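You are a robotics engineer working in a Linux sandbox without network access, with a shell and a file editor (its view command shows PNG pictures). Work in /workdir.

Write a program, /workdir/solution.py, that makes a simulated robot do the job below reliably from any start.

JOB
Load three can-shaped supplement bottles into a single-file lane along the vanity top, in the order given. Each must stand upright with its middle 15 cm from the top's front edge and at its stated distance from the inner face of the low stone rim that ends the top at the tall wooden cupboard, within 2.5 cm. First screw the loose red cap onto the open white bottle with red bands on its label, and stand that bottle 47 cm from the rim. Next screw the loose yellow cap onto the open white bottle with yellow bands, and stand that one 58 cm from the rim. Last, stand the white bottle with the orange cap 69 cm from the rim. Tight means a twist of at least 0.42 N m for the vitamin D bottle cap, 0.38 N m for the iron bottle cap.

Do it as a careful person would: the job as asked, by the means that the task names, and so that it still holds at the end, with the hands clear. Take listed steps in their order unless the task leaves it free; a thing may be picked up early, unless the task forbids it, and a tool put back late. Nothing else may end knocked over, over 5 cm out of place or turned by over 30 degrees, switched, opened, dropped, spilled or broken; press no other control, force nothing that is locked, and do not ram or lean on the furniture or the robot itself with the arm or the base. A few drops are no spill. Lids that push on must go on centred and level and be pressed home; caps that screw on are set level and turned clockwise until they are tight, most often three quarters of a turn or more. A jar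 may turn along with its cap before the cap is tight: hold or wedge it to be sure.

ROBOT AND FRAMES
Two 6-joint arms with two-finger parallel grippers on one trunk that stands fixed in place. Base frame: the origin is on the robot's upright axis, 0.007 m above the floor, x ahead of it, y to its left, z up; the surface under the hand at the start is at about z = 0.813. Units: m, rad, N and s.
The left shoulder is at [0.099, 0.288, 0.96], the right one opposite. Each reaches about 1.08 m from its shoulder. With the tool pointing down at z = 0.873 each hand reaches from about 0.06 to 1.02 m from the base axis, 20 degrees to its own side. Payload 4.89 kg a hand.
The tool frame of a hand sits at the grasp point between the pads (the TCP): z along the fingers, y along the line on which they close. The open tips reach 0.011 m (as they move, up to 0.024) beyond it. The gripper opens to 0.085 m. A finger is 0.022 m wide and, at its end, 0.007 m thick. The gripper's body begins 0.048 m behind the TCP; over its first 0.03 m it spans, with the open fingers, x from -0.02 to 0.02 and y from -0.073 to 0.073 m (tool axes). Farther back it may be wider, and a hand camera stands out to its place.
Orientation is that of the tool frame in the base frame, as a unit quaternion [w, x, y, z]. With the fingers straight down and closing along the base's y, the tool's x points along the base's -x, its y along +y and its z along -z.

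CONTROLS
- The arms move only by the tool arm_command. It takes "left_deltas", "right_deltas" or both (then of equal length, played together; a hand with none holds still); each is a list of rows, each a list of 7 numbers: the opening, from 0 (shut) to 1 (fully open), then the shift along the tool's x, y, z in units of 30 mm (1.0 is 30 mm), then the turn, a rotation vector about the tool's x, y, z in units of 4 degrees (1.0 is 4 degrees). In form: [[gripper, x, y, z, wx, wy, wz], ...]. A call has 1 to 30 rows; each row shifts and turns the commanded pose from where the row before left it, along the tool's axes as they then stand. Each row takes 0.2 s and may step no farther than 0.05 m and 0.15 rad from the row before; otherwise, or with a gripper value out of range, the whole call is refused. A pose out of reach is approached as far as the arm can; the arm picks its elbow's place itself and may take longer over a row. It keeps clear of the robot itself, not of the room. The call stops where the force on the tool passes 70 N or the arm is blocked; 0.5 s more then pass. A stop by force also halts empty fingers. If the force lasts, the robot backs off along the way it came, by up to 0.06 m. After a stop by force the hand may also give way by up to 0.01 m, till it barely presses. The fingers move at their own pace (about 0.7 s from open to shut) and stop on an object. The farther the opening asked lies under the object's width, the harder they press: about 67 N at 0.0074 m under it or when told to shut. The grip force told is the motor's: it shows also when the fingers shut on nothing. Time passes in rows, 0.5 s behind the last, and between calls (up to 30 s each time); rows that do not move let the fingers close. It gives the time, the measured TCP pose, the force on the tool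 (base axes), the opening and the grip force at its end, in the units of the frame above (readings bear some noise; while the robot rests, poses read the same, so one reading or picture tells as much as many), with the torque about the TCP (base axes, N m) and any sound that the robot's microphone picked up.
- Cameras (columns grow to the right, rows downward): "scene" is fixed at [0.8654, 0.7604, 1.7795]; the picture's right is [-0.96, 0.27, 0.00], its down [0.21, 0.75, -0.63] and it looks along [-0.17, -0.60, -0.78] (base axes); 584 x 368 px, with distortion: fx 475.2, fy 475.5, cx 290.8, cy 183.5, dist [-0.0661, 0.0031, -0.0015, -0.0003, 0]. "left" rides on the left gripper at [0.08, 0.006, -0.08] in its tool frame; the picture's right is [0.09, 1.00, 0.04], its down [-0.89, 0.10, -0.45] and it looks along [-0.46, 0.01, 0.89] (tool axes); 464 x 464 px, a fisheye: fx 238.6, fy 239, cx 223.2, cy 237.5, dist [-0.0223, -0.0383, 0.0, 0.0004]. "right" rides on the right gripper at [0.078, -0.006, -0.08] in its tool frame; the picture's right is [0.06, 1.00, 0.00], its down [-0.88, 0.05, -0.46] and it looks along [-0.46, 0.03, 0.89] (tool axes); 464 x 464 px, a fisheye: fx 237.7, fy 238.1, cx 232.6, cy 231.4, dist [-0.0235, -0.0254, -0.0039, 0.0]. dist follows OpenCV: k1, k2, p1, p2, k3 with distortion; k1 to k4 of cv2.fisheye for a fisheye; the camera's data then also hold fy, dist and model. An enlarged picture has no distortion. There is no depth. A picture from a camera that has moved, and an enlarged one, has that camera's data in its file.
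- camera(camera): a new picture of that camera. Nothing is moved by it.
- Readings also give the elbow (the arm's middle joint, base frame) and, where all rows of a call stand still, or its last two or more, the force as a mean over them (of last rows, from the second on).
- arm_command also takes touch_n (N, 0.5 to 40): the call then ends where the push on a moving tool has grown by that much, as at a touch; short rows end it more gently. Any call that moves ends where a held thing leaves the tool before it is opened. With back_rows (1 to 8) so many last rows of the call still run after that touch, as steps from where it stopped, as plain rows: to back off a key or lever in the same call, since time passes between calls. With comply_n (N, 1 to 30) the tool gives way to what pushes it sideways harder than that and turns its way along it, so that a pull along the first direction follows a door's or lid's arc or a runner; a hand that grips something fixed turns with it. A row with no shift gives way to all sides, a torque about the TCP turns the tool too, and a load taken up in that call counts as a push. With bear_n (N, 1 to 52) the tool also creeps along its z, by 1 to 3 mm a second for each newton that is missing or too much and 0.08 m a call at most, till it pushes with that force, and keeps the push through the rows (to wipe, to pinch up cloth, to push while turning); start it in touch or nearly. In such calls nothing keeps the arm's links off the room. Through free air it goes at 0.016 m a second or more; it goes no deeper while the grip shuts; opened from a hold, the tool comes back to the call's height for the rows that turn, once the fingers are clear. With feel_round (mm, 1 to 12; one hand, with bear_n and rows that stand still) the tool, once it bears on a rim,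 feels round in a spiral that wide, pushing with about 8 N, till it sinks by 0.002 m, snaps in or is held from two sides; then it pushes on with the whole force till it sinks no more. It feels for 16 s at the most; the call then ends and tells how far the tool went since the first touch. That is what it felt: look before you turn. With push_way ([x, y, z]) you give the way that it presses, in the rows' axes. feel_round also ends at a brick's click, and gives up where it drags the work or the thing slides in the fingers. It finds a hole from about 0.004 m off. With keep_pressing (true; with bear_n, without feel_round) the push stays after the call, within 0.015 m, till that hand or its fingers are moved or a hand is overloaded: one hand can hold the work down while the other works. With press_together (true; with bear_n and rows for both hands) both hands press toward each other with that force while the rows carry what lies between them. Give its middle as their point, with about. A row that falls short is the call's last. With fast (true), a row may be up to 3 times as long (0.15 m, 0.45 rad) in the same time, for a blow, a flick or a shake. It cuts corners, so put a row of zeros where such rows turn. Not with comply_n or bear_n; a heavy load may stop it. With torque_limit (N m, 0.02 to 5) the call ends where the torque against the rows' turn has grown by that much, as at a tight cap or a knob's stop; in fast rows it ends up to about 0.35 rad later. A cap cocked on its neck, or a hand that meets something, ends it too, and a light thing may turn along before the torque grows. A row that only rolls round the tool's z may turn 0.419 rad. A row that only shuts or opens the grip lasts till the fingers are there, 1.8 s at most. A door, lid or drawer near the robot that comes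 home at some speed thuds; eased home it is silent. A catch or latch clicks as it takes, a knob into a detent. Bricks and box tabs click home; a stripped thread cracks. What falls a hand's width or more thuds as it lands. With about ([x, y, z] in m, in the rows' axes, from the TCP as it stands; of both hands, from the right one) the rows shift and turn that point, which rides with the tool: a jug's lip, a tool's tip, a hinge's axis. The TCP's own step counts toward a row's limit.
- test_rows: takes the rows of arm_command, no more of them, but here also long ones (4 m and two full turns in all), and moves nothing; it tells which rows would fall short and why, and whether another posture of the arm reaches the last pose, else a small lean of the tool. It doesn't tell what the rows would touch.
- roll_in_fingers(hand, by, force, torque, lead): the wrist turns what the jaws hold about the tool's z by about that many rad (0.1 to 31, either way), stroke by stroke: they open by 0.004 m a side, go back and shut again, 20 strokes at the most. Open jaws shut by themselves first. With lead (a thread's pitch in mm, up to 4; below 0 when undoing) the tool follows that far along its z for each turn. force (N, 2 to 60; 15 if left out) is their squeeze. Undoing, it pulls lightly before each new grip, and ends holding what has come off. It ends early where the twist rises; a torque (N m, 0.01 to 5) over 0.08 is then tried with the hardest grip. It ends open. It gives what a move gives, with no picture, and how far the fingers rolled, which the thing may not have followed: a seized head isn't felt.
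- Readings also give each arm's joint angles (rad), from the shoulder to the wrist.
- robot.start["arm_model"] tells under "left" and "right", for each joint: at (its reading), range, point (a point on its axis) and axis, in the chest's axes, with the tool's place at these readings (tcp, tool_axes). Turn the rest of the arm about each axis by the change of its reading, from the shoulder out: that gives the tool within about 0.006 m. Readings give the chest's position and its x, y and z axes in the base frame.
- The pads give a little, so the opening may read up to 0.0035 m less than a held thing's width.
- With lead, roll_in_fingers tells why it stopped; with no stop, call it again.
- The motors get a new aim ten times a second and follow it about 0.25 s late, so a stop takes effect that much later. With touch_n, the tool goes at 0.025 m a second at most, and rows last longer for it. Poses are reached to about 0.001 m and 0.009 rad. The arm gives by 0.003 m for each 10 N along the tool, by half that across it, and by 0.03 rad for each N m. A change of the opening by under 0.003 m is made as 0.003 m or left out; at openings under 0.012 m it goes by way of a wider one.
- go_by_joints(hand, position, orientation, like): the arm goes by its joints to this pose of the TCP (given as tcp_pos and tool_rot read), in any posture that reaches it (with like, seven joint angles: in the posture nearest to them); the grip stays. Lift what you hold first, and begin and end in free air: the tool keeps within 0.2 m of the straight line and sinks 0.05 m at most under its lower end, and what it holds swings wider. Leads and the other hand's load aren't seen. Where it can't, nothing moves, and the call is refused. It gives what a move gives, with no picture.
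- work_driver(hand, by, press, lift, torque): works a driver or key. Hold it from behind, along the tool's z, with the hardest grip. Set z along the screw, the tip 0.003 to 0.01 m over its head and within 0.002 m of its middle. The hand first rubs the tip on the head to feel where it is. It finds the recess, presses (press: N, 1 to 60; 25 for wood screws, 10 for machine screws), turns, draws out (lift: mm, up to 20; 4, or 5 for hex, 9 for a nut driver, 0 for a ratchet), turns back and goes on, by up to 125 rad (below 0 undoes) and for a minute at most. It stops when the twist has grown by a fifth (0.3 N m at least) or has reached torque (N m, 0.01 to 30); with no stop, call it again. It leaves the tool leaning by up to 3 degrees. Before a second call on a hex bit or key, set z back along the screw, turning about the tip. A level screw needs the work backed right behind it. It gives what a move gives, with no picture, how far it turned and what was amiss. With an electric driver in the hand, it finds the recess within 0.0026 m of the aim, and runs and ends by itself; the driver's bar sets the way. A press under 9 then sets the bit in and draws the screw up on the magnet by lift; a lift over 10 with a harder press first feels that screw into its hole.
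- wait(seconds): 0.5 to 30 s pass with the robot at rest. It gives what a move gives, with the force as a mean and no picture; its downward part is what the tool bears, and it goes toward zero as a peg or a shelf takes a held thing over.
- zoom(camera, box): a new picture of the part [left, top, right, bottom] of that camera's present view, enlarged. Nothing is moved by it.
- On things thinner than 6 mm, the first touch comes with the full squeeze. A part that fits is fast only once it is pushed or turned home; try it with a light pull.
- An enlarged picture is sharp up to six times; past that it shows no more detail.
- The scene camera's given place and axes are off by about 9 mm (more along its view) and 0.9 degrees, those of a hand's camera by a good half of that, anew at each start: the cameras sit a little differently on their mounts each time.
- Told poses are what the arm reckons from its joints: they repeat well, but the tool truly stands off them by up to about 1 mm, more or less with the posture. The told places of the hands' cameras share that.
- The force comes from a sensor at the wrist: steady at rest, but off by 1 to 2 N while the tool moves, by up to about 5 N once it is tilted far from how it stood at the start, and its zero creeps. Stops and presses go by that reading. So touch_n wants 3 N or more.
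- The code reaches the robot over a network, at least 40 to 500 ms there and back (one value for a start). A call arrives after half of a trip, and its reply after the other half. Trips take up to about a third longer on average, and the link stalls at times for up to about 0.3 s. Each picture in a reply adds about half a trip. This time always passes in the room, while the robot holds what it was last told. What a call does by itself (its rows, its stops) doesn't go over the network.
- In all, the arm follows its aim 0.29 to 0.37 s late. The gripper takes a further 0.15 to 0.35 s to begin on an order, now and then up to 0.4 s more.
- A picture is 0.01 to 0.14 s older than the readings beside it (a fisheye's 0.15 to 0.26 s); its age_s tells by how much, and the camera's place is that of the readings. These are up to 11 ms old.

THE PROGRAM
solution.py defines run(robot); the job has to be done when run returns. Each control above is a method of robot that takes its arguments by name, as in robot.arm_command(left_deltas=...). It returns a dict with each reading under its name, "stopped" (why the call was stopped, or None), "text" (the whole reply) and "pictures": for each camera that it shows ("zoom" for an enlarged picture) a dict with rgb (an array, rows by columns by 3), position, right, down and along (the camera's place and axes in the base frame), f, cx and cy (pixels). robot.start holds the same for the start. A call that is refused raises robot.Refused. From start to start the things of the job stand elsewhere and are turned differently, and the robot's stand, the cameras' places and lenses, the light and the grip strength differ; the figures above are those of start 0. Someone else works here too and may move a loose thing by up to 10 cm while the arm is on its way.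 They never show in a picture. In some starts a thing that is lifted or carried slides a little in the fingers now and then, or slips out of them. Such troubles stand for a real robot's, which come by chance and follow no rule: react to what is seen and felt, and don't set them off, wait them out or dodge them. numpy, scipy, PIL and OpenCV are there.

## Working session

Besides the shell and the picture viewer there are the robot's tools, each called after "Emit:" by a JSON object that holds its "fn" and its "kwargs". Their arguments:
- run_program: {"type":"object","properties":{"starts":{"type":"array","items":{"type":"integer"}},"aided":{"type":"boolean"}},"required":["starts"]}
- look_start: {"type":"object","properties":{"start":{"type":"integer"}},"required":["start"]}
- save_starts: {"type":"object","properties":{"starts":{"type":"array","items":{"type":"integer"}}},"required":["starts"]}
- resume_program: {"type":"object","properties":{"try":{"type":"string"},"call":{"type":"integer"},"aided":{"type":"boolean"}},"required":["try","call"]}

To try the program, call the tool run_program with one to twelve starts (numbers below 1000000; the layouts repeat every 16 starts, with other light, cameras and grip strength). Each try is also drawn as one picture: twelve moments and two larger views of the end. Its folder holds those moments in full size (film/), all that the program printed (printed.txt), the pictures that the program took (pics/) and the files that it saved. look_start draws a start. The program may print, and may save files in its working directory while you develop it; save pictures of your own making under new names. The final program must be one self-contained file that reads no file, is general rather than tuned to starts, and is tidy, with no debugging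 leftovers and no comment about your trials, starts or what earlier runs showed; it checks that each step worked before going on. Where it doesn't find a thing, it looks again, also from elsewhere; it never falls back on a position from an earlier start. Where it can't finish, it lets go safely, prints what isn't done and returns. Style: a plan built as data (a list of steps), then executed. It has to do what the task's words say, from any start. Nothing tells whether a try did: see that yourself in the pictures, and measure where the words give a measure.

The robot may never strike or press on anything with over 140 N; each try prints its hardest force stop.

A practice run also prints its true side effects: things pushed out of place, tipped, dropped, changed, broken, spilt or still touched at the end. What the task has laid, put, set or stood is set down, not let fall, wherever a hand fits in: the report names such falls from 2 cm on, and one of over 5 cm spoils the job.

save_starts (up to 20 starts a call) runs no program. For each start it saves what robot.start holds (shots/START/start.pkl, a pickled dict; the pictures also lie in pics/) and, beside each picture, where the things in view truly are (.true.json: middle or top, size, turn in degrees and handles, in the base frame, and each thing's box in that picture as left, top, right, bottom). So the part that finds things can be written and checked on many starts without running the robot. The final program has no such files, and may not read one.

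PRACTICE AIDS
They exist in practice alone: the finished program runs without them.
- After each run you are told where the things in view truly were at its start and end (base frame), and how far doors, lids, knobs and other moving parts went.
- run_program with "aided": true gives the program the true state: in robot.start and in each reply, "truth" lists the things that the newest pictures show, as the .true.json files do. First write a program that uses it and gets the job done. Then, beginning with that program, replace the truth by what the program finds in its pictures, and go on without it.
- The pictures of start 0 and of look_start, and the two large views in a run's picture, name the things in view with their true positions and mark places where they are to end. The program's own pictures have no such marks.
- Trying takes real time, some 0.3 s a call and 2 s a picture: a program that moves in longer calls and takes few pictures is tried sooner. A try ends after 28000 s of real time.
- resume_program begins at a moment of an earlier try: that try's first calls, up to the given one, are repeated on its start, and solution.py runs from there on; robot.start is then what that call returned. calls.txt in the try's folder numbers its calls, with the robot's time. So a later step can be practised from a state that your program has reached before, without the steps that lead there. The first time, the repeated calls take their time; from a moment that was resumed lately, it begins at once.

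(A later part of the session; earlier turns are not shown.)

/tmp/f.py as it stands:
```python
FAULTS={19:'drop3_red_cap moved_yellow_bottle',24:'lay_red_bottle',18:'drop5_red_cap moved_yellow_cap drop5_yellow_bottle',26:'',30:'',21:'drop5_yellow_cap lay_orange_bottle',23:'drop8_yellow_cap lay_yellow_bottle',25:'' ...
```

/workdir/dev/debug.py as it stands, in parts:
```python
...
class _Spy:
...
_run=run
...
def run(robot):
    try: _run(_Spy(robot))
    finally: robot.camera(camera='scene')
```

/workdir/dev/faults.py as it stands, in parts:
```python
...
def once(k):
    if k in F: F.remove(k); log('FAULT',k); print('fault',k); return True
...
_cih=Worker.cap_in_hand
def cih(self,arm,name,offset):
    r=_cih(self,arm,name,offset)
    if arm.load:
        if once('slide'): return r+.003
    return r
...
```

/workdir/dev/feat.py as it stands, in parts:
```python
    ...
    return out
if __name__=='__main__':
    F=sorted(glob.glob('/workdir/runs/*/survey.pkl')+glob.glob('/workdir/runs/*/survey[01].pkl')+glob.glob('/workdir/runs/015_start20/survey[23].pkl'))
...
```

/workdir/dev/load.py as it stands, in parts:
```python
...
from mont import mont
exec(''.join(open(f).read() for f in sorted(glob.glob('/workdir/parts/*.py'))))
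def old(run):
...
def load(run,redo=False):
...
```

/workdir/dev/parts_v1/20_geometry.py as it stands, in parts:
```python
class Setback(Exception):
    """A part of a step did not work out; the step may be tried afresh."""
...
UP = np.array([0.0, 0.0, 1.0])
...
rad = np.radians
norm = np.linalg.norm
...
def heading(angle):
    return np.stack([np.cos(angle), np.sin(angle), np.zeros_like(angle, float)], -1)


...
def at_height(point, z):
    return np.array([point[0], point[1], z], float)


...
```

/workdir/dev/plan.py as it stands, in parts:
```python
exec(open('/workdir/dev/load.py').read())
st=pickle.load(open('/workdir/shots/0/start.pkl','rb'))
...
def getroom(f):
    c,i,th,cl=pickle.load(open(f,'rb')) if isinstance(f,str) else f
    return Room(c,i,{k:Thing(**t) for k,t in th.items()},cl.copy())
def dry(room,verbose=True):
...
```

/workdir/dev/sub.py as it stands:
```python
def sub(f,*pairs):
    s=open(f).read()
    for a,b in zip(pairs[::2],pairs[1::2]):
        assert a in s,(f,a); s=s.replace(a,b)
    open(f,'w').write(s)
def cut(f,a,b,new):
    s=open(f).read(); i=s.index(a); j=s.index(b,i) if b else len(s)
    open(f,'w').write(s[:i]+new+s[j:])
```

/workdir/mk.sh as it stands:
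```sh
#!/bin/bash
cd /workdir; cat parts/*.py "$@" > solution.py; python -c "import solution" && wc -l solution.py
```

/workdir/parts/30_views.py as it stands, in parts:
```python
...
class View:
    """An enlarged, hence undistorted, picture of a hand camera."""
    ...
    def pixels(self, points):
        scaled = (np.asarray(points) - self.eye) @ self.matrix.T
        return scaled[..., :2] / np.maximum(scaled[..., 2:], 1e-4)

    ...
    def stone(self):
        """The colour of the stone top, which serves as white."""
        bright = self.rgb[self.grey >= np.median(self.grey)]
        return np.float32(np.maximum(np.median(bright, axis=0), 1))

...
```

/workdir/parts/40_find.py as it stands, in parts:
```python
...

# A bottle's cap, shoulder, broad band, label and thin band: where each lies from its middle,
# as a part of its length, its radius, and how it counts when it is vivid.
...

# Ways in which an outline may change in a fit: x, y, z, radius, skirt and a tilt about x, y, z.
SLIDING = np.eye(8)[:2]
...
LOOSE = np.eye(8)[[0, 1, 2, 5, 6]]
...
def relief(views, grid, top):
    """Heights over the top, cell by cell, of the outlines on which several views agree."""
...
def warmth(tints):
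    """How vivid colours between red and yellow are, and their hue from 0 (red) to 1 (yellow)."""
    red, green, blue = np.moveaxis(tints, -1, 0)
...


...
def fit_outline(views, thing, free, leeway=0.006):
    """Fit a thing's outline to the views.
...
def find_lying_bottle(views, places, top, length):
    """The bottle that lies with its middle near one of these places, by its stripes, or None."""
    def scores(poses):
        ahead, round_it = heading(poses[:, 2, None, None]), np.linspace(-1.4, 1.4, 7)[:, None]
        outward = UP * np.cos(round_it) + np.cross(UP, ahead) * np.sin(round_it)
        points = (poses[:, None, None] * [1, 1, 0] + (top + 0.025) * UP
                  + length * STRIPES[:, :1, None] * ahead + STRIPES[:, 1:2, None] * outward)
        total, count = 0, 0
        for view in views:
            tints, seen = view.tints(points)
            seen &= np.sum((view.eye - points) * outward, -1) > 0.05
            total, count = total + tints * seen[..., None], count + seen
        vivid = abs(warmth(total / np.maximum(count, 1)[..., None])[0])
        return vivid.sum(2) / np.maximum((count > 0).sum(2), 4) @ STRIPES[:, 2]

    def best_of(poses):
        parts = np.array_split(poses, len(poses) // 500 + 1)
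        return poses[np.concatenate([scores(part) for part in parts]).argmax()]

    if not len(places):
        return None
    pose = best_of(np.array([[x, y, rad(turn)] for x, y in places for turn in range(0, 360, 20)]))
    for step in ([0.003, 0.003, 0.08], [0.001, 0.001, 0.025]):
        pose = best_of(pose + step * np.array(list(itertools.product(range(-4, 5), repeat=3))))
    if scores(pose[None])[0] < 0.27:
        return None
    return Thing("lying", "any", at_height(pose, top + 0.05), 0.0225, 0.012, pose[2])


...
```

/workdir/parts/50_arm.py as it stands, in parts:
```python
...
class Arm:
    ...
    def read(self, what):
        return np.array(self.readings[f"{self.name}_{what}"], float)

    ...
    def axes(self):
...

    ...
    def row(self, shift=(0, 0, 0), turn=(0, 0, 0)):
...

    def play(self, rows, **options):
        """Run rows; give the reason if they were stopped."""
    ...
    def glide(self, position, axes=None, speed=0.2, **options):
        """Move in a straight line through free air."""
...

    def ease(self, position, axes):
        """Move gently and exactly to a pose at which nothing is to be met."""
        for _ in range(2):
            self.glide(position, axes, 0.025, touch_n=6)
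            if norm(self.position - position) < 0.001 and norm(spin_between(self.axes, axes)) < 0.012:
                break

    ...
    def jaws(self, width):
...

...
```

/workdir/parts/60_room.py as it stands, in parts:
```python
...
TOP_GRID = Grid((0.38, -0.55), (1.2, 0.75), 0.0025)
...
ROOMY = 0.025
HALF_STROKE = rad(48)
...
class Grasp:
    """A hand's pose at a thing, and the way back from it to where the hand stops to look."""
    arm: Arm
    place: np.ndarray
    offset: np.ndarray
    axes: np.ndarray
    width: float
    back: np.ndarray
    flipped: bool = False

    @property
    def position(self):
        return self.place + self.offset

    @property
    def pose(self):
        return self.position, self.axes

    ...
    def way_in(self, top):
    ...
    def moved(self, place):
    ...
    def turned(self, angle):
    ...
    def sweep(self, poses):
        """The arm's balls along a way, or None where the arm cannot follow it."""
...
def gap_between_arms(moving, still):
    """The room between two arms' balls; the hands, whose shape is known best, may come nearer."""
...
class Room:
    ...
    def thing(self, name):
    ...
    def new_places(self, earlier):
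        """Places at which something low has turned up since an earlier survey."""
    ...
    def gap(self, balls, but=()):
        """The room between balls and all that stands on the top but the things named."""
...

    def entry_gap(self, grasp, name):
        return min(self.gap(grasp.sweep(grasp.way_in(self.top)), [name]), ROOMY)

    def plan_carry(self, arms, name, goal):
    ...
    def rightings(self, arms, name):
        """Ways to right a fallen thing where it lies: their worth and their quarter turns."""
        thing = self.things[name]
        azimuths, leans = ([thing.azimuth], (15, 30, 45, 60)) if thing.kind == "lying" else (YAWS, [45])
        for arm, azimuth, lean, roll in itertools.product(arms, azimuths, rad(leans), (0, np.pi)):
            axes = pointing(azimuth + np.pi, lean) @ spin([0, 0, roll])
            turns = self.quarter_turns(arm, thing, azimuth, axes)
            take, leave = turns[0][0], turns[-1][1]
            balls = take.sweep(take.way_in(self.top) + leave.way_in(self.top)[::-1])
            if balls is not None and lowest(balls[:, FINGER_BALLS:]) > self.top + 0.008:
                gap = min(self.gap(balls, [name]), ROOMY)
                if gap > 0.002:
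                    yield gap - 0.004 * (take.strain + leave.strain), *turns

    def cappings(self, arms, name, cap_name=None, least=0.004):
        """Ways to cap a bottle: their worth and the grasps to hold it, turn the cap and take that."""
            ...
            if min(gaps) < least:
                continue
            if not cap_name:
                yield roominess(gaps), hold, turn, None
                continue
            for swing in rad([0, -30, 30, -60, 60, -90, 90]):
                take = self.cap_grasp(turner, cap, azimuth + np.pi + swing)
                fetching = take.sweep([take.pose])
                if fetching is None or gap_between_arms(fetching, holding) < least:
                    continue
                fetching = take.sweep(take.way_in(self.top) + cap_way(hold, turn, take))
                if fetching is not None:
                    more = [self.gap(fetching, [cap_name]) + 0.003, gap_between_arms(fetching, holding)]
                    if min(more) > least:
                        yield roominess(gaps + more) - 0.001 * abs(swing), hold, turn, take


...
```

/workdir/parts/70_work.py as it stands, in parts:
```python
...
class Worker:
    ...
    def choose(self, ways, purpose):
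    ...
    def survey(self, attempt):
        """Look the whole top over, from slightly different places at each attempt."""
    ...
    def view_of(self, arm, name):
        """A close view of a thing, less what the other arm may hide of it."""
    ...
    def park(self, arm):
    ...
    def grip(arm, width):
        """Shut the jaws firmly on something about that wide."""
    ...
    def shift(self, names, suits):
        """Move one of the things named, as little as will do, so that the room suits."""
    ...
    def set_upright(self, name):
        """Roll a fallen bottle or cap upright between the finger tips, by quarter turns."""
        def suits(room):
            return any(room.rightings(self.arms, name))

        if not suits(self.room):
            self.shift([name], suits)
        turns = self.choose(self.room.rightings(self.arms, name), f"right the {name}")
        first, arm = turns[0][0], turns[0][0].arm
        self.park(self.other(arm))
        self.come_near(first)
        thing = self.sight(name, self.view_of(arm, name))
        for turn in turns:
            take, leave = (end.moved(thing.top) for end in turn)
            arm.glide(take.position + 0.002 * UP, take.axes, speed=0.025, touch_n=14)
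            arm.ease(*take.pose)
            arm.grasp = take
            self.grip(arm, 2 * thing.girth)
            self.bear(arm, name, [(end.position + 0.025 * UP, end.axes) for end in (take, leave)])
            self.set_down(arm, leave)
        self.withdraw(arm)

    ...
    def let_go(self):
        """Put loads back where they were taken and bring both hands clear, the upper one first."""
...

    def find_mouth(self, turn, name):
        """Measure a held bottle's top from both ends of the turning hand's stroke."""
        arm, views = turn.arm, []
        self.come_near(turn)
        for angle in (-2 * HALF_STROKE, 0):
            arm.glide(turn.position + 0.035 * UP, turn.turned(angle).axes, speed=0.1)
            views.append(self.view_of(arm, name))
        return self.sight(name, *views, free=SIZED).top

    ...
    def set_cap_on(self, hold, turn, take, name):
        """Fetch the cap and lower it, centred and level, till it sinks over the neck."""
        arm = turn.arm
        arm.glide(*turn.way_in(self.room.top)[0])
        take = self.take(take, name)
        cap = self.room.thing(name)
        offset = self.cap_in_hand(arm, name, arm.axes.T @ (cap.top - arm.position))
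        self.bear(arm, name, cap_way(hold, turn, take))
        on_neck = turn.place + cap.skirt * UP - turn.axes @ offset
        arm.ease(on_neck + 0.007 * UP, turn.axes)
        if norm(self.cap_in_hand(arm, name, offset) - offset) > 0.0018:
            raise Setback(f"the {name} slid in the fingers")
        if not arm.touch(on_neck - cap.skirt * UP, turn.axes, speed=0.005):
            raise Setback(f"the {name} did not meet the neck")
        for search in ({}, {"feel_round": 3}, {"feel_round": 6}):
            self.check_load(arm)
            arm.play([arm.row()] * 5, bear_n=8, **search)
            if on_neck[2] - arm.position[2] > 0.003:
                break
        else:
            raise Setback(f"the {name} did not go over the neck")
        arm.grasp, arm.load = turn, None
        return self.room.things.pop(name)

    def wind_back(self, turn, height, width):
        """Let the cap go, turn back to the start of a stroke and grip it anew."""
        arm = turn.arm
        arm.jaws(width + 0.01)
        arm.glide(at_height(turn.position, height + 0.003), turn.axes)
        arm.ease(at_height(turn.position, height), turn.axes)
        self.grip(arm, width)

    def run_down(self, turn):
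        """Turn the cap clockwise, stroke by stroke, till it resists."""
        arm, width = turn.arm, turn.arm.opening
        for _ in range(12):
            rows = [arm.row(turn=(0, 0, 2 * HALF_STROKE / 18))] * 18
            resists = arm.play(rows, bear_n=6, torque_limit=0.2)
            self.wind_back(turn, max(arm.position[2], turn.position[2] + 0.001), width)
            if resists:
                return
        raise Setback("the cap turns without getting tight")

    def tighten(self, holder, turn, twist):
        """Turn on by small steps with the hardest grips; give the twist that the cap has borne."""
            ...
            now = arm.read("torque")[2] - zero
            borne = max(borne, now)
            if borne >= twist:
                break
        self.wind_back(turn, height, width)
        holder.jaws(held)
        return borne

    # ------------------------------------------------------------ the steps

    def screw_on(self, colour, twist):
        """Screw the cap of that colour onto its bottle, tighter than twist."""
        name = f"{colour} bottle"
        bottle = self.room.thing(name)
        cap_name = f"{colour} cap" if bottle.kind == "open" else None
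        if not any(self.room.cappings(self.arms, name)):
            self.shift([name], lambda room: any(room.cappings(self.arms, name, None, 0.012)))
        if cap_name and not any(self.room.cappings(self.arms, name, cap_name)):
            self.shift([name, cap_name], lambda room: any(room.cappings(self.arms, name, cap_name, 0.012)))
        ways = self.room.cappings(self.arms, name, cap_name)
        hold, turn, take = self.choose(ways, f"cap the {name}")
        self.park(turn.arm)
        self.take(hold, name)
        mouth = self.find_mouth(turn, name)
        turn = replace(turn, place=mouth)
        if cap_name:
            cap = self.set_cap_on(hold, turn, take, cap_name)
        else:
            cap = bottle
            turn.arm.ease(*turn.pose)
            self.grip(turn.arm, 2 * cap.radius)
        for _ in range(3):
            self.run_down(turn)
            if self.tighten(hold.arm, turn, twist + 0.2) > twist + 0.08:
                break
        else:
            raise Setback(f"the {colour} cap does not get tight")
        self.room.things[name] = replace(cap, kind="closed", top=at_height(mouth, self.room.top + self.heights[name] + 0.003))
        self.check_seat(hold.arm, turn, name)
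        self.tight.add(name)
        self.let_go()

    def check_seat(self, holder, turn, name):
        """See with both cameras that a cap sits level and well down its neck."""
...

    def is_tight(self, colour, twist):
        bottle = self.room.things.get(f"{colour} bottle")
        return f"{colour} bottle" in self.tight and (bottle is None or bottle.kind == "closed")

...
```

View /workdir/view/a.jpg

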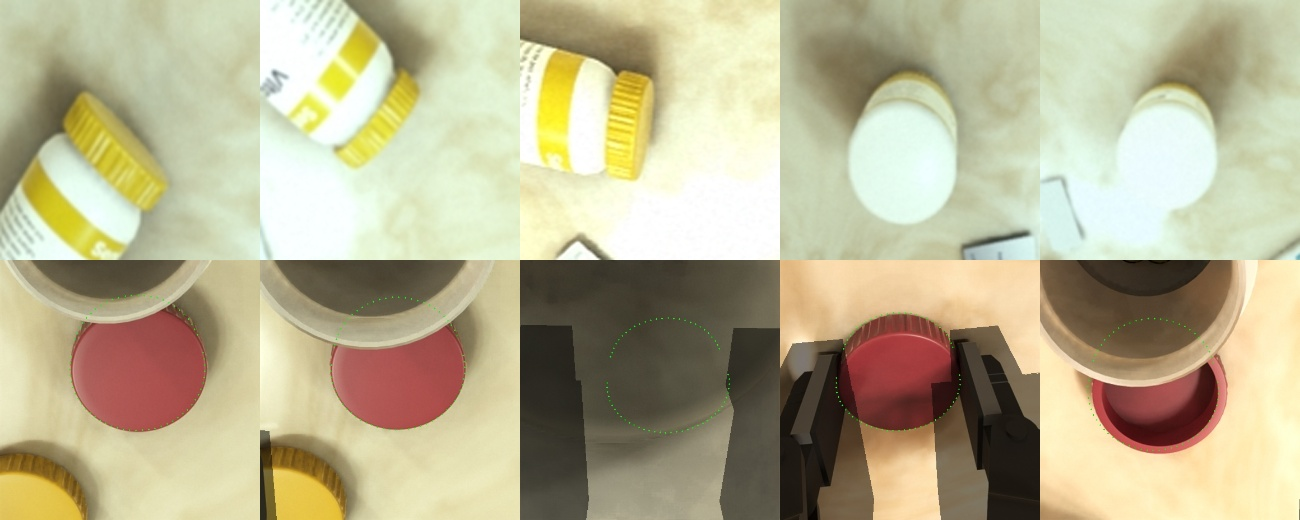

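```bash
cd /workdir && cat > /tmp/e.py <<'EOF'
exec(open('/workdir/dev/sub.py').read())
f='/workdir/parts/40_find.py'
cut(f,"# A bottle's cap, shoulder","# Ways in which","""# Rings on a closed bottle, from the face of its cap over its bands to its bottom: where each
# lies from the middle as a part of the length, its radius, which way it faces along the
# bottle, and how it counts when it is vivid.
RINGS = np.array([[0.51, 0.016, 1, 2], [0.47, 0.022, 0, 1], [0.4, 0.022, 0, 1],
                  [0.3, 0.02, 0, -1], [0.23, 0.024, 0, -1], [0.14, 0.025, 0, 1],
                  [0.07, 0.025, 0, 1], [0.0, 0.025, 0, -1], [-0.15, 0.025, 0, -1],
                  [-0.31, 0.025, 0, -1], [-0.39, 0.025, 0, 1], [-0.46, 0.025, 0, -1],
                  [-0.51, 0.016, -1, -1]])

""")
cut(f,"    def scores(poses):","    def best_of","""    along, radius, facing, weight = RINGS.T[:, :, None, None]

    def scores(poses):
        ahead, round_it = heading(poses[:, 2, None, None]), np.linspace(-1.4, 1.4, 7)[:, None]
        outward = UP * np.cos(round_it) + np.cross(UP, ahead) * np.sin(round_it)
        points = (poses[:, None, None] * [1, 1, 0] + (top + 0.025) * UP
                  + length * along * ahead + radius * outward)
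        normals = np.where(facing, facing * ahead, outward)
        total, count = 0, 0
        for view in views:
            tints, seen = view.tints(points)
            seen &= np.sum((view.eye - points) * normals, -1) > 0.05
            total, count = total + tints * seen[..., None], count + seen
        # White plastic is a little cooler than the stone.
        vivid = abs(warmth(total / np.maximum(count, 1)[..., None])[0] + 0.1)
        rings = (vivid * (count > 0)).sum(2) / np.maximum((count > 0).sum(2), 4)
        return rings @ weight.ravel() / weight.clip(0).sum()

""")
f='/workdir/parts/60_room.py'
sub(f,'''    def entry_gap(self, grasp, name):
        return min(self.gap(grasp.sweep(grasp.way_in(self.top)), [name]), ROOMY)
''','''    def sight_gap(self, grasp, name):
        """The room round the camera's lines of sight to a thing on the hand's way in."""
        eyes = grasp.position + grasp.axes @ grasp.arm.lens_place + np.outer([0, 0.5, 1], grasp.back)
        return self.gap(np.linspace(np.c_[eyes, np.zeros(3)], np.r_[grasp.place, 0.01], 12), [name])

    def entry_gap(self, grasp, name):
        balls = grasp.sweep(grasp.way_in(self.top))
        return min(self.gap(balls, [name]), self.sight_gap(grasp, name), ROOMY)
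''','gap = min(self.gap(balls, [name]), ROOMY)','gap = min(self.gap(balls, [name]), self.sight_gap(take, name), ROOMY)',
'''                if fetching is None or gap_between_arms(fetching, holding) < least:
''','''                if fetching is None or min(gap_between_arms(fetching, holding),
                                           self.sight_gap(take, cap_name)) < least:
''')
sub('/workdir/parts/50_arm.py','def ease(self, position, axes):','def ease(self, position, axes, touch_n=6):','0.025, touch_n=6)','0.025, touch_n=touch_n)')
f='/workdir/parts/70_work.py'
sub(f,'''            arm.glide(take.position + 0.002 * UP, take.axes, speed=0.025, touch_n=14)
            arm.ease(*take.pose)
''','''            for rise in (0.003, 0.0005):
                arm.ease(take.position + rise * UP, take.axes, touch_n=14)
''')
cut(f,'        for search in ({}','    def wind_back','''        self.seat(arm, on_neck[2])
        arm.grasp, arm.load = turn, None
        return self.room.things.pop(name)

    def take_over(self, turn, name):
        """Grip a cap that is on its bottle already and seat it; give the grasp as it then is."""
        arm, bottle = turn.arm, self.room.thing(name)
        arm.ease(*turn.pose)
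        self.grip(arm, 2 * bottle.radius)
        self.seat(arm, self.room.top + self.heights[name] + bottle.skirt + turn.offset[2])
        return turn.moved(arm.position)

    @staticmethod
    def seat(arm, level):
        """Press a cap down, feeling round if need be, from the level at which it meets the neck."""
        for search in ({}, {"feel_round": 3}, {"feel_round": 6}):
            if arm.holds:
                arm.play([arm.row()] * 5, bear_n=8, **search)
            if arm.holds and level - arm.position[2] > 0.003:
                return
        raise Setback("the cap did not go over the neck")

''')
cut(f,'    def screw_on','    def is_tight','''    def screw_on(self, colour, twist):
        """Screw the cap of that colour onto its bottle, tighter than twist."""
        name = f"{colour} bottle"
        bottle = self.room.thing(name)
        cap_name = f"{colour} cap" if bottle.kind == "open" else None
        hold, turn, take = self.plan_capping(name, cap_name)
        self.park(turn.arm)
        self.take(hold, name)
        turn = replace(turn, place=self.find_mouth(turn, name))
        if cap_name:
            cap = self.set_cap_on(hold, turn, take, cap_name)
        else:
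            cap, turn = bottle, self.take_over(turn, name)
        for _ in range(3):
            self.run_down(turn)
            if self.tighten(hold.arm, turn, twist + 0.2) > twist + 0.08:
                break
        else:
            raise Setback(f"the {colour} cap does not get tight")
        home = at_height(turn.place, self.room.top + self.heights[name] + 0.003)
        self.room.things[name] = replace(cap, kind="closed", top=home)
        self.check_seat(turn, name)
        self.tight.add(name)
        self.let_go()

''')
sub(f,'''    # ------------------------------------------------------------ the steps
''','''    def check_seat(self, turn, name):
        """See with both cameras that a cap sits level and well down its neck."""
        arm = turn.arm
        arm.jaws(turn.width)
        arm.glide(arm.position + 0.04 * UP, turn.turned(-HALF_STROKE).axes, speed=0.08)
        views = [self.view_of(each, name) for each in self.arms]
        bottle, tilt, share = fit_outline(views, self.room.thing(name), LOOSE)
        proud = bottle.top[2] - self.room.top - self.heights[name]
        if share < 0.5 or proud > 0.45 * bottle.skirt or tilt[2, 2] < np.cos(rad(5)):
            raise Setback(f"the cap of the {name} does not sit home")
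        self.room.things[name] = bottle

    # ------------------------------------------------------------ the steps
''','''    def find_mouth(self''','''    def plan_capping(self, name, cap_name):
        """Grasps to hold a bottle, turn its cap and take that; shift either if room is short."""
        if not any(self.room.cappings(self.arms, name)):
            self.shift([name], lambda room: any(room.cappings(self.arms, name, None, 0.012)))
        if cap_name and not any(self.room.cappings(self.arms, name, cap_name)):
            self.shift([name, cap_name],
                       lambda room: any(room.cappings(self.arms, name, cap_name, 0.012)))
        return self.choose(self.room.cappings(self.arms, name, cap_name), f"cap the {name}")

    def find_mouth(self''',
'max(arm.position[2], turn.position[2] + 0.001)','max(arm.position[2], turn.position[2])',
'''        self.seat(arm, self.room.top + self.heights[name] + bottle.skirt + turn.offset[2])
        return turn.moved(arm.position)''','''        mouth = self.room.top + self.heights[name]
        self.seat(arm, mouth + bottle.skirt + turn.offset[2])
        return replace(turn, place=at_height(arm.position, mouth))''',
'give the grasp as it then is.','give the grasp at the mouth.')
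EOF
python /tmp/e.py; cat > /tmp/a.py <<'EOF'
src=open('/workdir/dev/load.py').read().replace("glob.glob('/workdir/parts/*.py'))))","glob.glob('/workdir/parts/*.py'))).replace('    if scores(pose[None])[0] <','    print(\"   score\",scores(pose[None]).round(2),pose[:2].round(3),round(np.degrees(pose[2])))\\n    if scores(pose[None])[0] <'))")
exec(src); exec(open('/workdir/dev/plan.py').read().split('\n',1)[1])
import json
for run,n,L in(('014_start162',1,.077),('014_start172',1,.077),('015_start24',2,.08),('016_start24',1,.08),('016_start23',2,.088),('016_start23',3,.088),('016_start21',2,.088)):
    V,top=survey(run,n); r0=getroom(f'runs/{run}/room0.pkl'); c,i,th,cl=pickle.load(open(f'runs/{run}/room{n}.pkl','rb'))
    r1=getroom((c,i,{k:t for k,t in th.items() if t['kind']!='lying'},relief(V,TOP_GRID,top)))
    P=r1.new_places(r0); print(run,n,len(P)); t=find_lying_bottle(V,P,top,L)
    if t:
        print('  flipped:',end=''); find_lying_bottle(V,[t.top[:2]+.047*heading(t.azimuth)[:2]],top,L)
        for f in sorted(glob.glob(f'runs/{run}/pics/*_zoom.json')):
            j=json.load(open(f)); j['rgb']=np.zeros((464,464,3)); v=View(j,V[0].mount if run[-2:]=='23' else V[-1].mount)
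            if run[:3]=='016' and norm(v.pixels(t.top)-232)<25 and j['f']>400:
                v.rgb=cv2.imread(f[:-4]+'png')[...,::-1].copy(); print('  single',f[-13:],end=''); find_lying_bottle([v],[t.top[:2]],top,L)
EOF
python /tmp/a.py
```

```text
014_start162 1 161
   score [0.61] [ 0.665 -0.201] 181
  flipped:   score [0.3] [ 0.619 -0.201] 0
014_start172 1 145
   score [0.59] [ 0.662 -0.198] 151
  flipped:   score [0.29] [ 0.622 -0.176] 331
015_start24 2 217
   score [0.44] [ 0.637 -0.201] 120
  flipped:   score [0.16] [ 0.613 -0.16 ] 301
016_start24 1 177
   score [0.45] [ 0.627 -0.204] 269
  flipped:   score [0.22] [ 0.623 -0.247] 86
  single 265_zoom.json   score [0.02] [ 0.643 -0.19 ] 184
  single 365_zoom.json   score [0.61] [ 0.626 -0.204] 271
016_start23 2 264
   score [0.59] [ 0.649 -0.06 ] 60
  flipped:   score [0.25] [ 0.674 -0.017] 240
  single 587_zoom.json   score [0.12] [ 0.644 -0.072] 34
016_start23 3 109
   score [0.15] [ 0.69  -0.024] 175
016_start21 2 7
   score [0.06] [0.769 0.731] 226
```

```bash
cd /workdir && sed -i 's/if scores(pose\[None\])\[0\] < 0.27:/if scores(pose[None])[0] < 0.34:/' parts/40_find.py && grep -c "0.34:" parts/40_find.py && cat > dev/dryall.py <<'EOF'
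exec(open('/workdir/dev/plan.py').read())
import multiprocessing as mp
def one(f):
    t=time.time(); out=dry(getroom(f),False)
    s=[]
    for o in out:
        if o[0].strip()=='SHIFT': s.append('SHIFT:%s'%(o[1] and o[1][0]))
        elif o[2] is None: s.append('NONE '+o[0]+o[1])
        else: s.append(' '.join(x.replace('0.0','').replace('gaps ','g').replace('lift ','L') for x in o[2] if isinstance(x,str) and x[:4] in('gaps','lift')))
    return f.split('/')[-2]+' | '+' | '.join(s)+' %.0fs'%(time.time()-t)
if __name__=='__main__':
    F={}
    for f in sorted(glob.glob('/workdir/runs/01[1-9]*/room0.pkl')): F[int(f.split('start')[1].split('/')[0])]=f
    with mp.Pool(2) as p:
        for r in p.imap(one,[F[k] for k in sorted(F,key=lambda k:k%16)]): print(r,flush=True)
EOF
OMP_NUM_THREADS=1 OPENBLAS_NUM_THREADS=1 timeout 570 python dev/dryall.py
```

```text
1
011_start0 | SHIFT:red bottle | L15 g25 25 | g25 25 | L15 g25 25 | g25 25 | L15 g25 25 | L45 g10 25 10s
013_start160 | SHIFT:red bottle | L15 g25 25 | g25 25 | L15 g25 25 | g25 25 | L15 g25 25 | L45 g10 25 10s
014_start162 | g25 25 | L15 g25 25 | g25 25 | L15 g25 25 | L30 g24 24 8s
013_start2 | g25 23 | L15 g25 25 | g25 25 | L15 g25 25 | L45 g19 23 7s
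016_start18 | g25 23 | L15 g25 25 | g25 25 | L15 g25 25 | L45 g25 23 7s
012_start3 | g25 25 | L15 g25 25 | g25 25 | L15 g25 25 | L45 g10 22 6s
016_start19 | g25 25 | L15 g25 25 | g25 25 | L15 g25 25 | L30 g13 22 7s
014_start4 | g25 25 | L15 g25 25 | SHIFT:yellow cap | L15 g25 25 | g25 25 | L15 g25 25 | L30 g25 24 7s
015_start20 | g25 25 | L15 g25 25 | SHIFT:yellow cap | L15 g25 25 | g25 25 | L15 g25 25 | L30 g25 23 7s
011_start5 | g25 25 | L15 g25 25 | g25 25 | L15 g25 25 | L30 g19 25 8s
016_start21 | g25 25 | L15 g25 25 | g25 25 | L15 g25 25 | L30 g24 25 8s
012_start6 | g25 25 | L15 g25 25 | SHIFT:yellow bottle | L15 g25 25 | g25 25 | L15 g25 25 | L45 g08 25 8s
015_start22 | g25 25 | L15 g25 25 | SHIFT:yellow bottle | L15 g25 25 | SHIFT:yellow cap | L15 g18 25 | g22 25 | L15 g25 25 | L45 g13 14 8s
012_start7 | g25 11 | L15 g25 25 | SHIFT:yellow bottle | L15 g25 25 | SHIFT:yellow bottle | L15 g25 25 | g25 25 | L15 g25 25 | L30 g25 25 10s
016_start23 | g25 10 | L15 g25 25 | SHIFT:yellow bottle | L30 g25 25 | g25 25 | L15 g25 25 | L30 g25 25 8s
012_start8 | SHIFT:red bottle | L15 g25 25 | g25 23 | L15 g25 25 | SHIFT:yellow bottle | L15 g25 25 | g25 25 | L15 g25 25 | L30 g25 25 13s
016_start24 | SHIFT:red bottle | L15 g25 25 | g25 22 | L15 g25 25 | SHIFT:yellow bottle | L15 g25 25 | g25 25 | L15 g25 25 | L30 g25 25 14s
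011_start9 | g25 25 | L15 g25 25 | SHIFT:yellow cap | L15 g25 25 | g25 25 | L15 g25 25 | L30 g25 23 8s
016_start25 | g25 23 | L15 g25 25 | SHIFT:yellow cap | L15 g25 25 | g25 25 | L15 g25 25 | L30 g25 23 7s
016_start26 | g25 25 | L15 g25 25 | g23 20 | L15 g25 25 | L45 g25 24 7s
013_start11 | g25 25 | L15 g25 25 | g25 25 | L15 g25 25 | L30 g25 24 7s
013_start171 | g25 25 | L15 g25 25 | g25 25 | L15 g25 25 | L30 g25 24 6s
014_start172 | g25 24 | L15 g25 25 | g25 25 | L15 g25 25 | L45 g19 25 8s
015_start28 | g25 25 | L15 g25 25 | g25 25 | L15 g25 25 | L70 g24 25 8s
013_start173 | g15 25 | L15 g25 25 | SHIFT:yellow bottle | L15 g25 25 | SHIFT:yellow cap | L15 g25 25 | g25 25 | L15 g25 25 | L15 g25 25 7s
011_start14 | g25 25 | L15 g25 25 | SHIFT:yellow bottle | L15 g25 25 | g25 25 | L15 g25 25 | L30 g22 23 7s
016_start30 | g25 25 | L15 g25 25 | SHIFT:yellow bottle | L15 g25 25 | g25 25 | L15 g25 25 | L30 g17 25 7s
012_start15 | g25 03 | L15 g25 25 | g25 25 | L15 g25 25 | L30 g25 25 8s
```

```bash
cd /workdir && python - <<'EOF'
exec(open('/workdir/dev/sub.py').read())
sub('dev/faults.py','''    r=_cih(self,arm,name,offset)
''','''    for k,(dx,dz) in enumerate(((0,0),(.004,.002),(.001,.015))):
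        if arm.load and once('neck%d_'%k+name.replace(' ','_')):
            p,w=arm.position,arm.width; arm.ease(p+dx*arm.axes[:,0]+dz*UP,arm.axes); arm.jaws(w+.016); arm.ease(p+.016*UP,arm.axes); arm.jaws(w)
    r=_cih(self,arm,name,offset)
''')
sub('dev/debug.py','''    try: _run(_Spy(robot))
    finally: robot.camera(camera='scene')''','''    _run(_Spy(robot))''')
EOF
echo "FAULTS={19:'drop3_red_cap neck0_yellow_cap',34:'neck1_red_cap neck2_yellow_cap',21:'neck2_red_cap neck1_yellow_cap lay_orange_bottle',23:'lay_yellow_bottle',38:'flip',47:''}" > /tmp/f.py; ./mk.sh dev/debug.py /tmp/f.py dev/faults.py
```

```text
1787 solution.py
```

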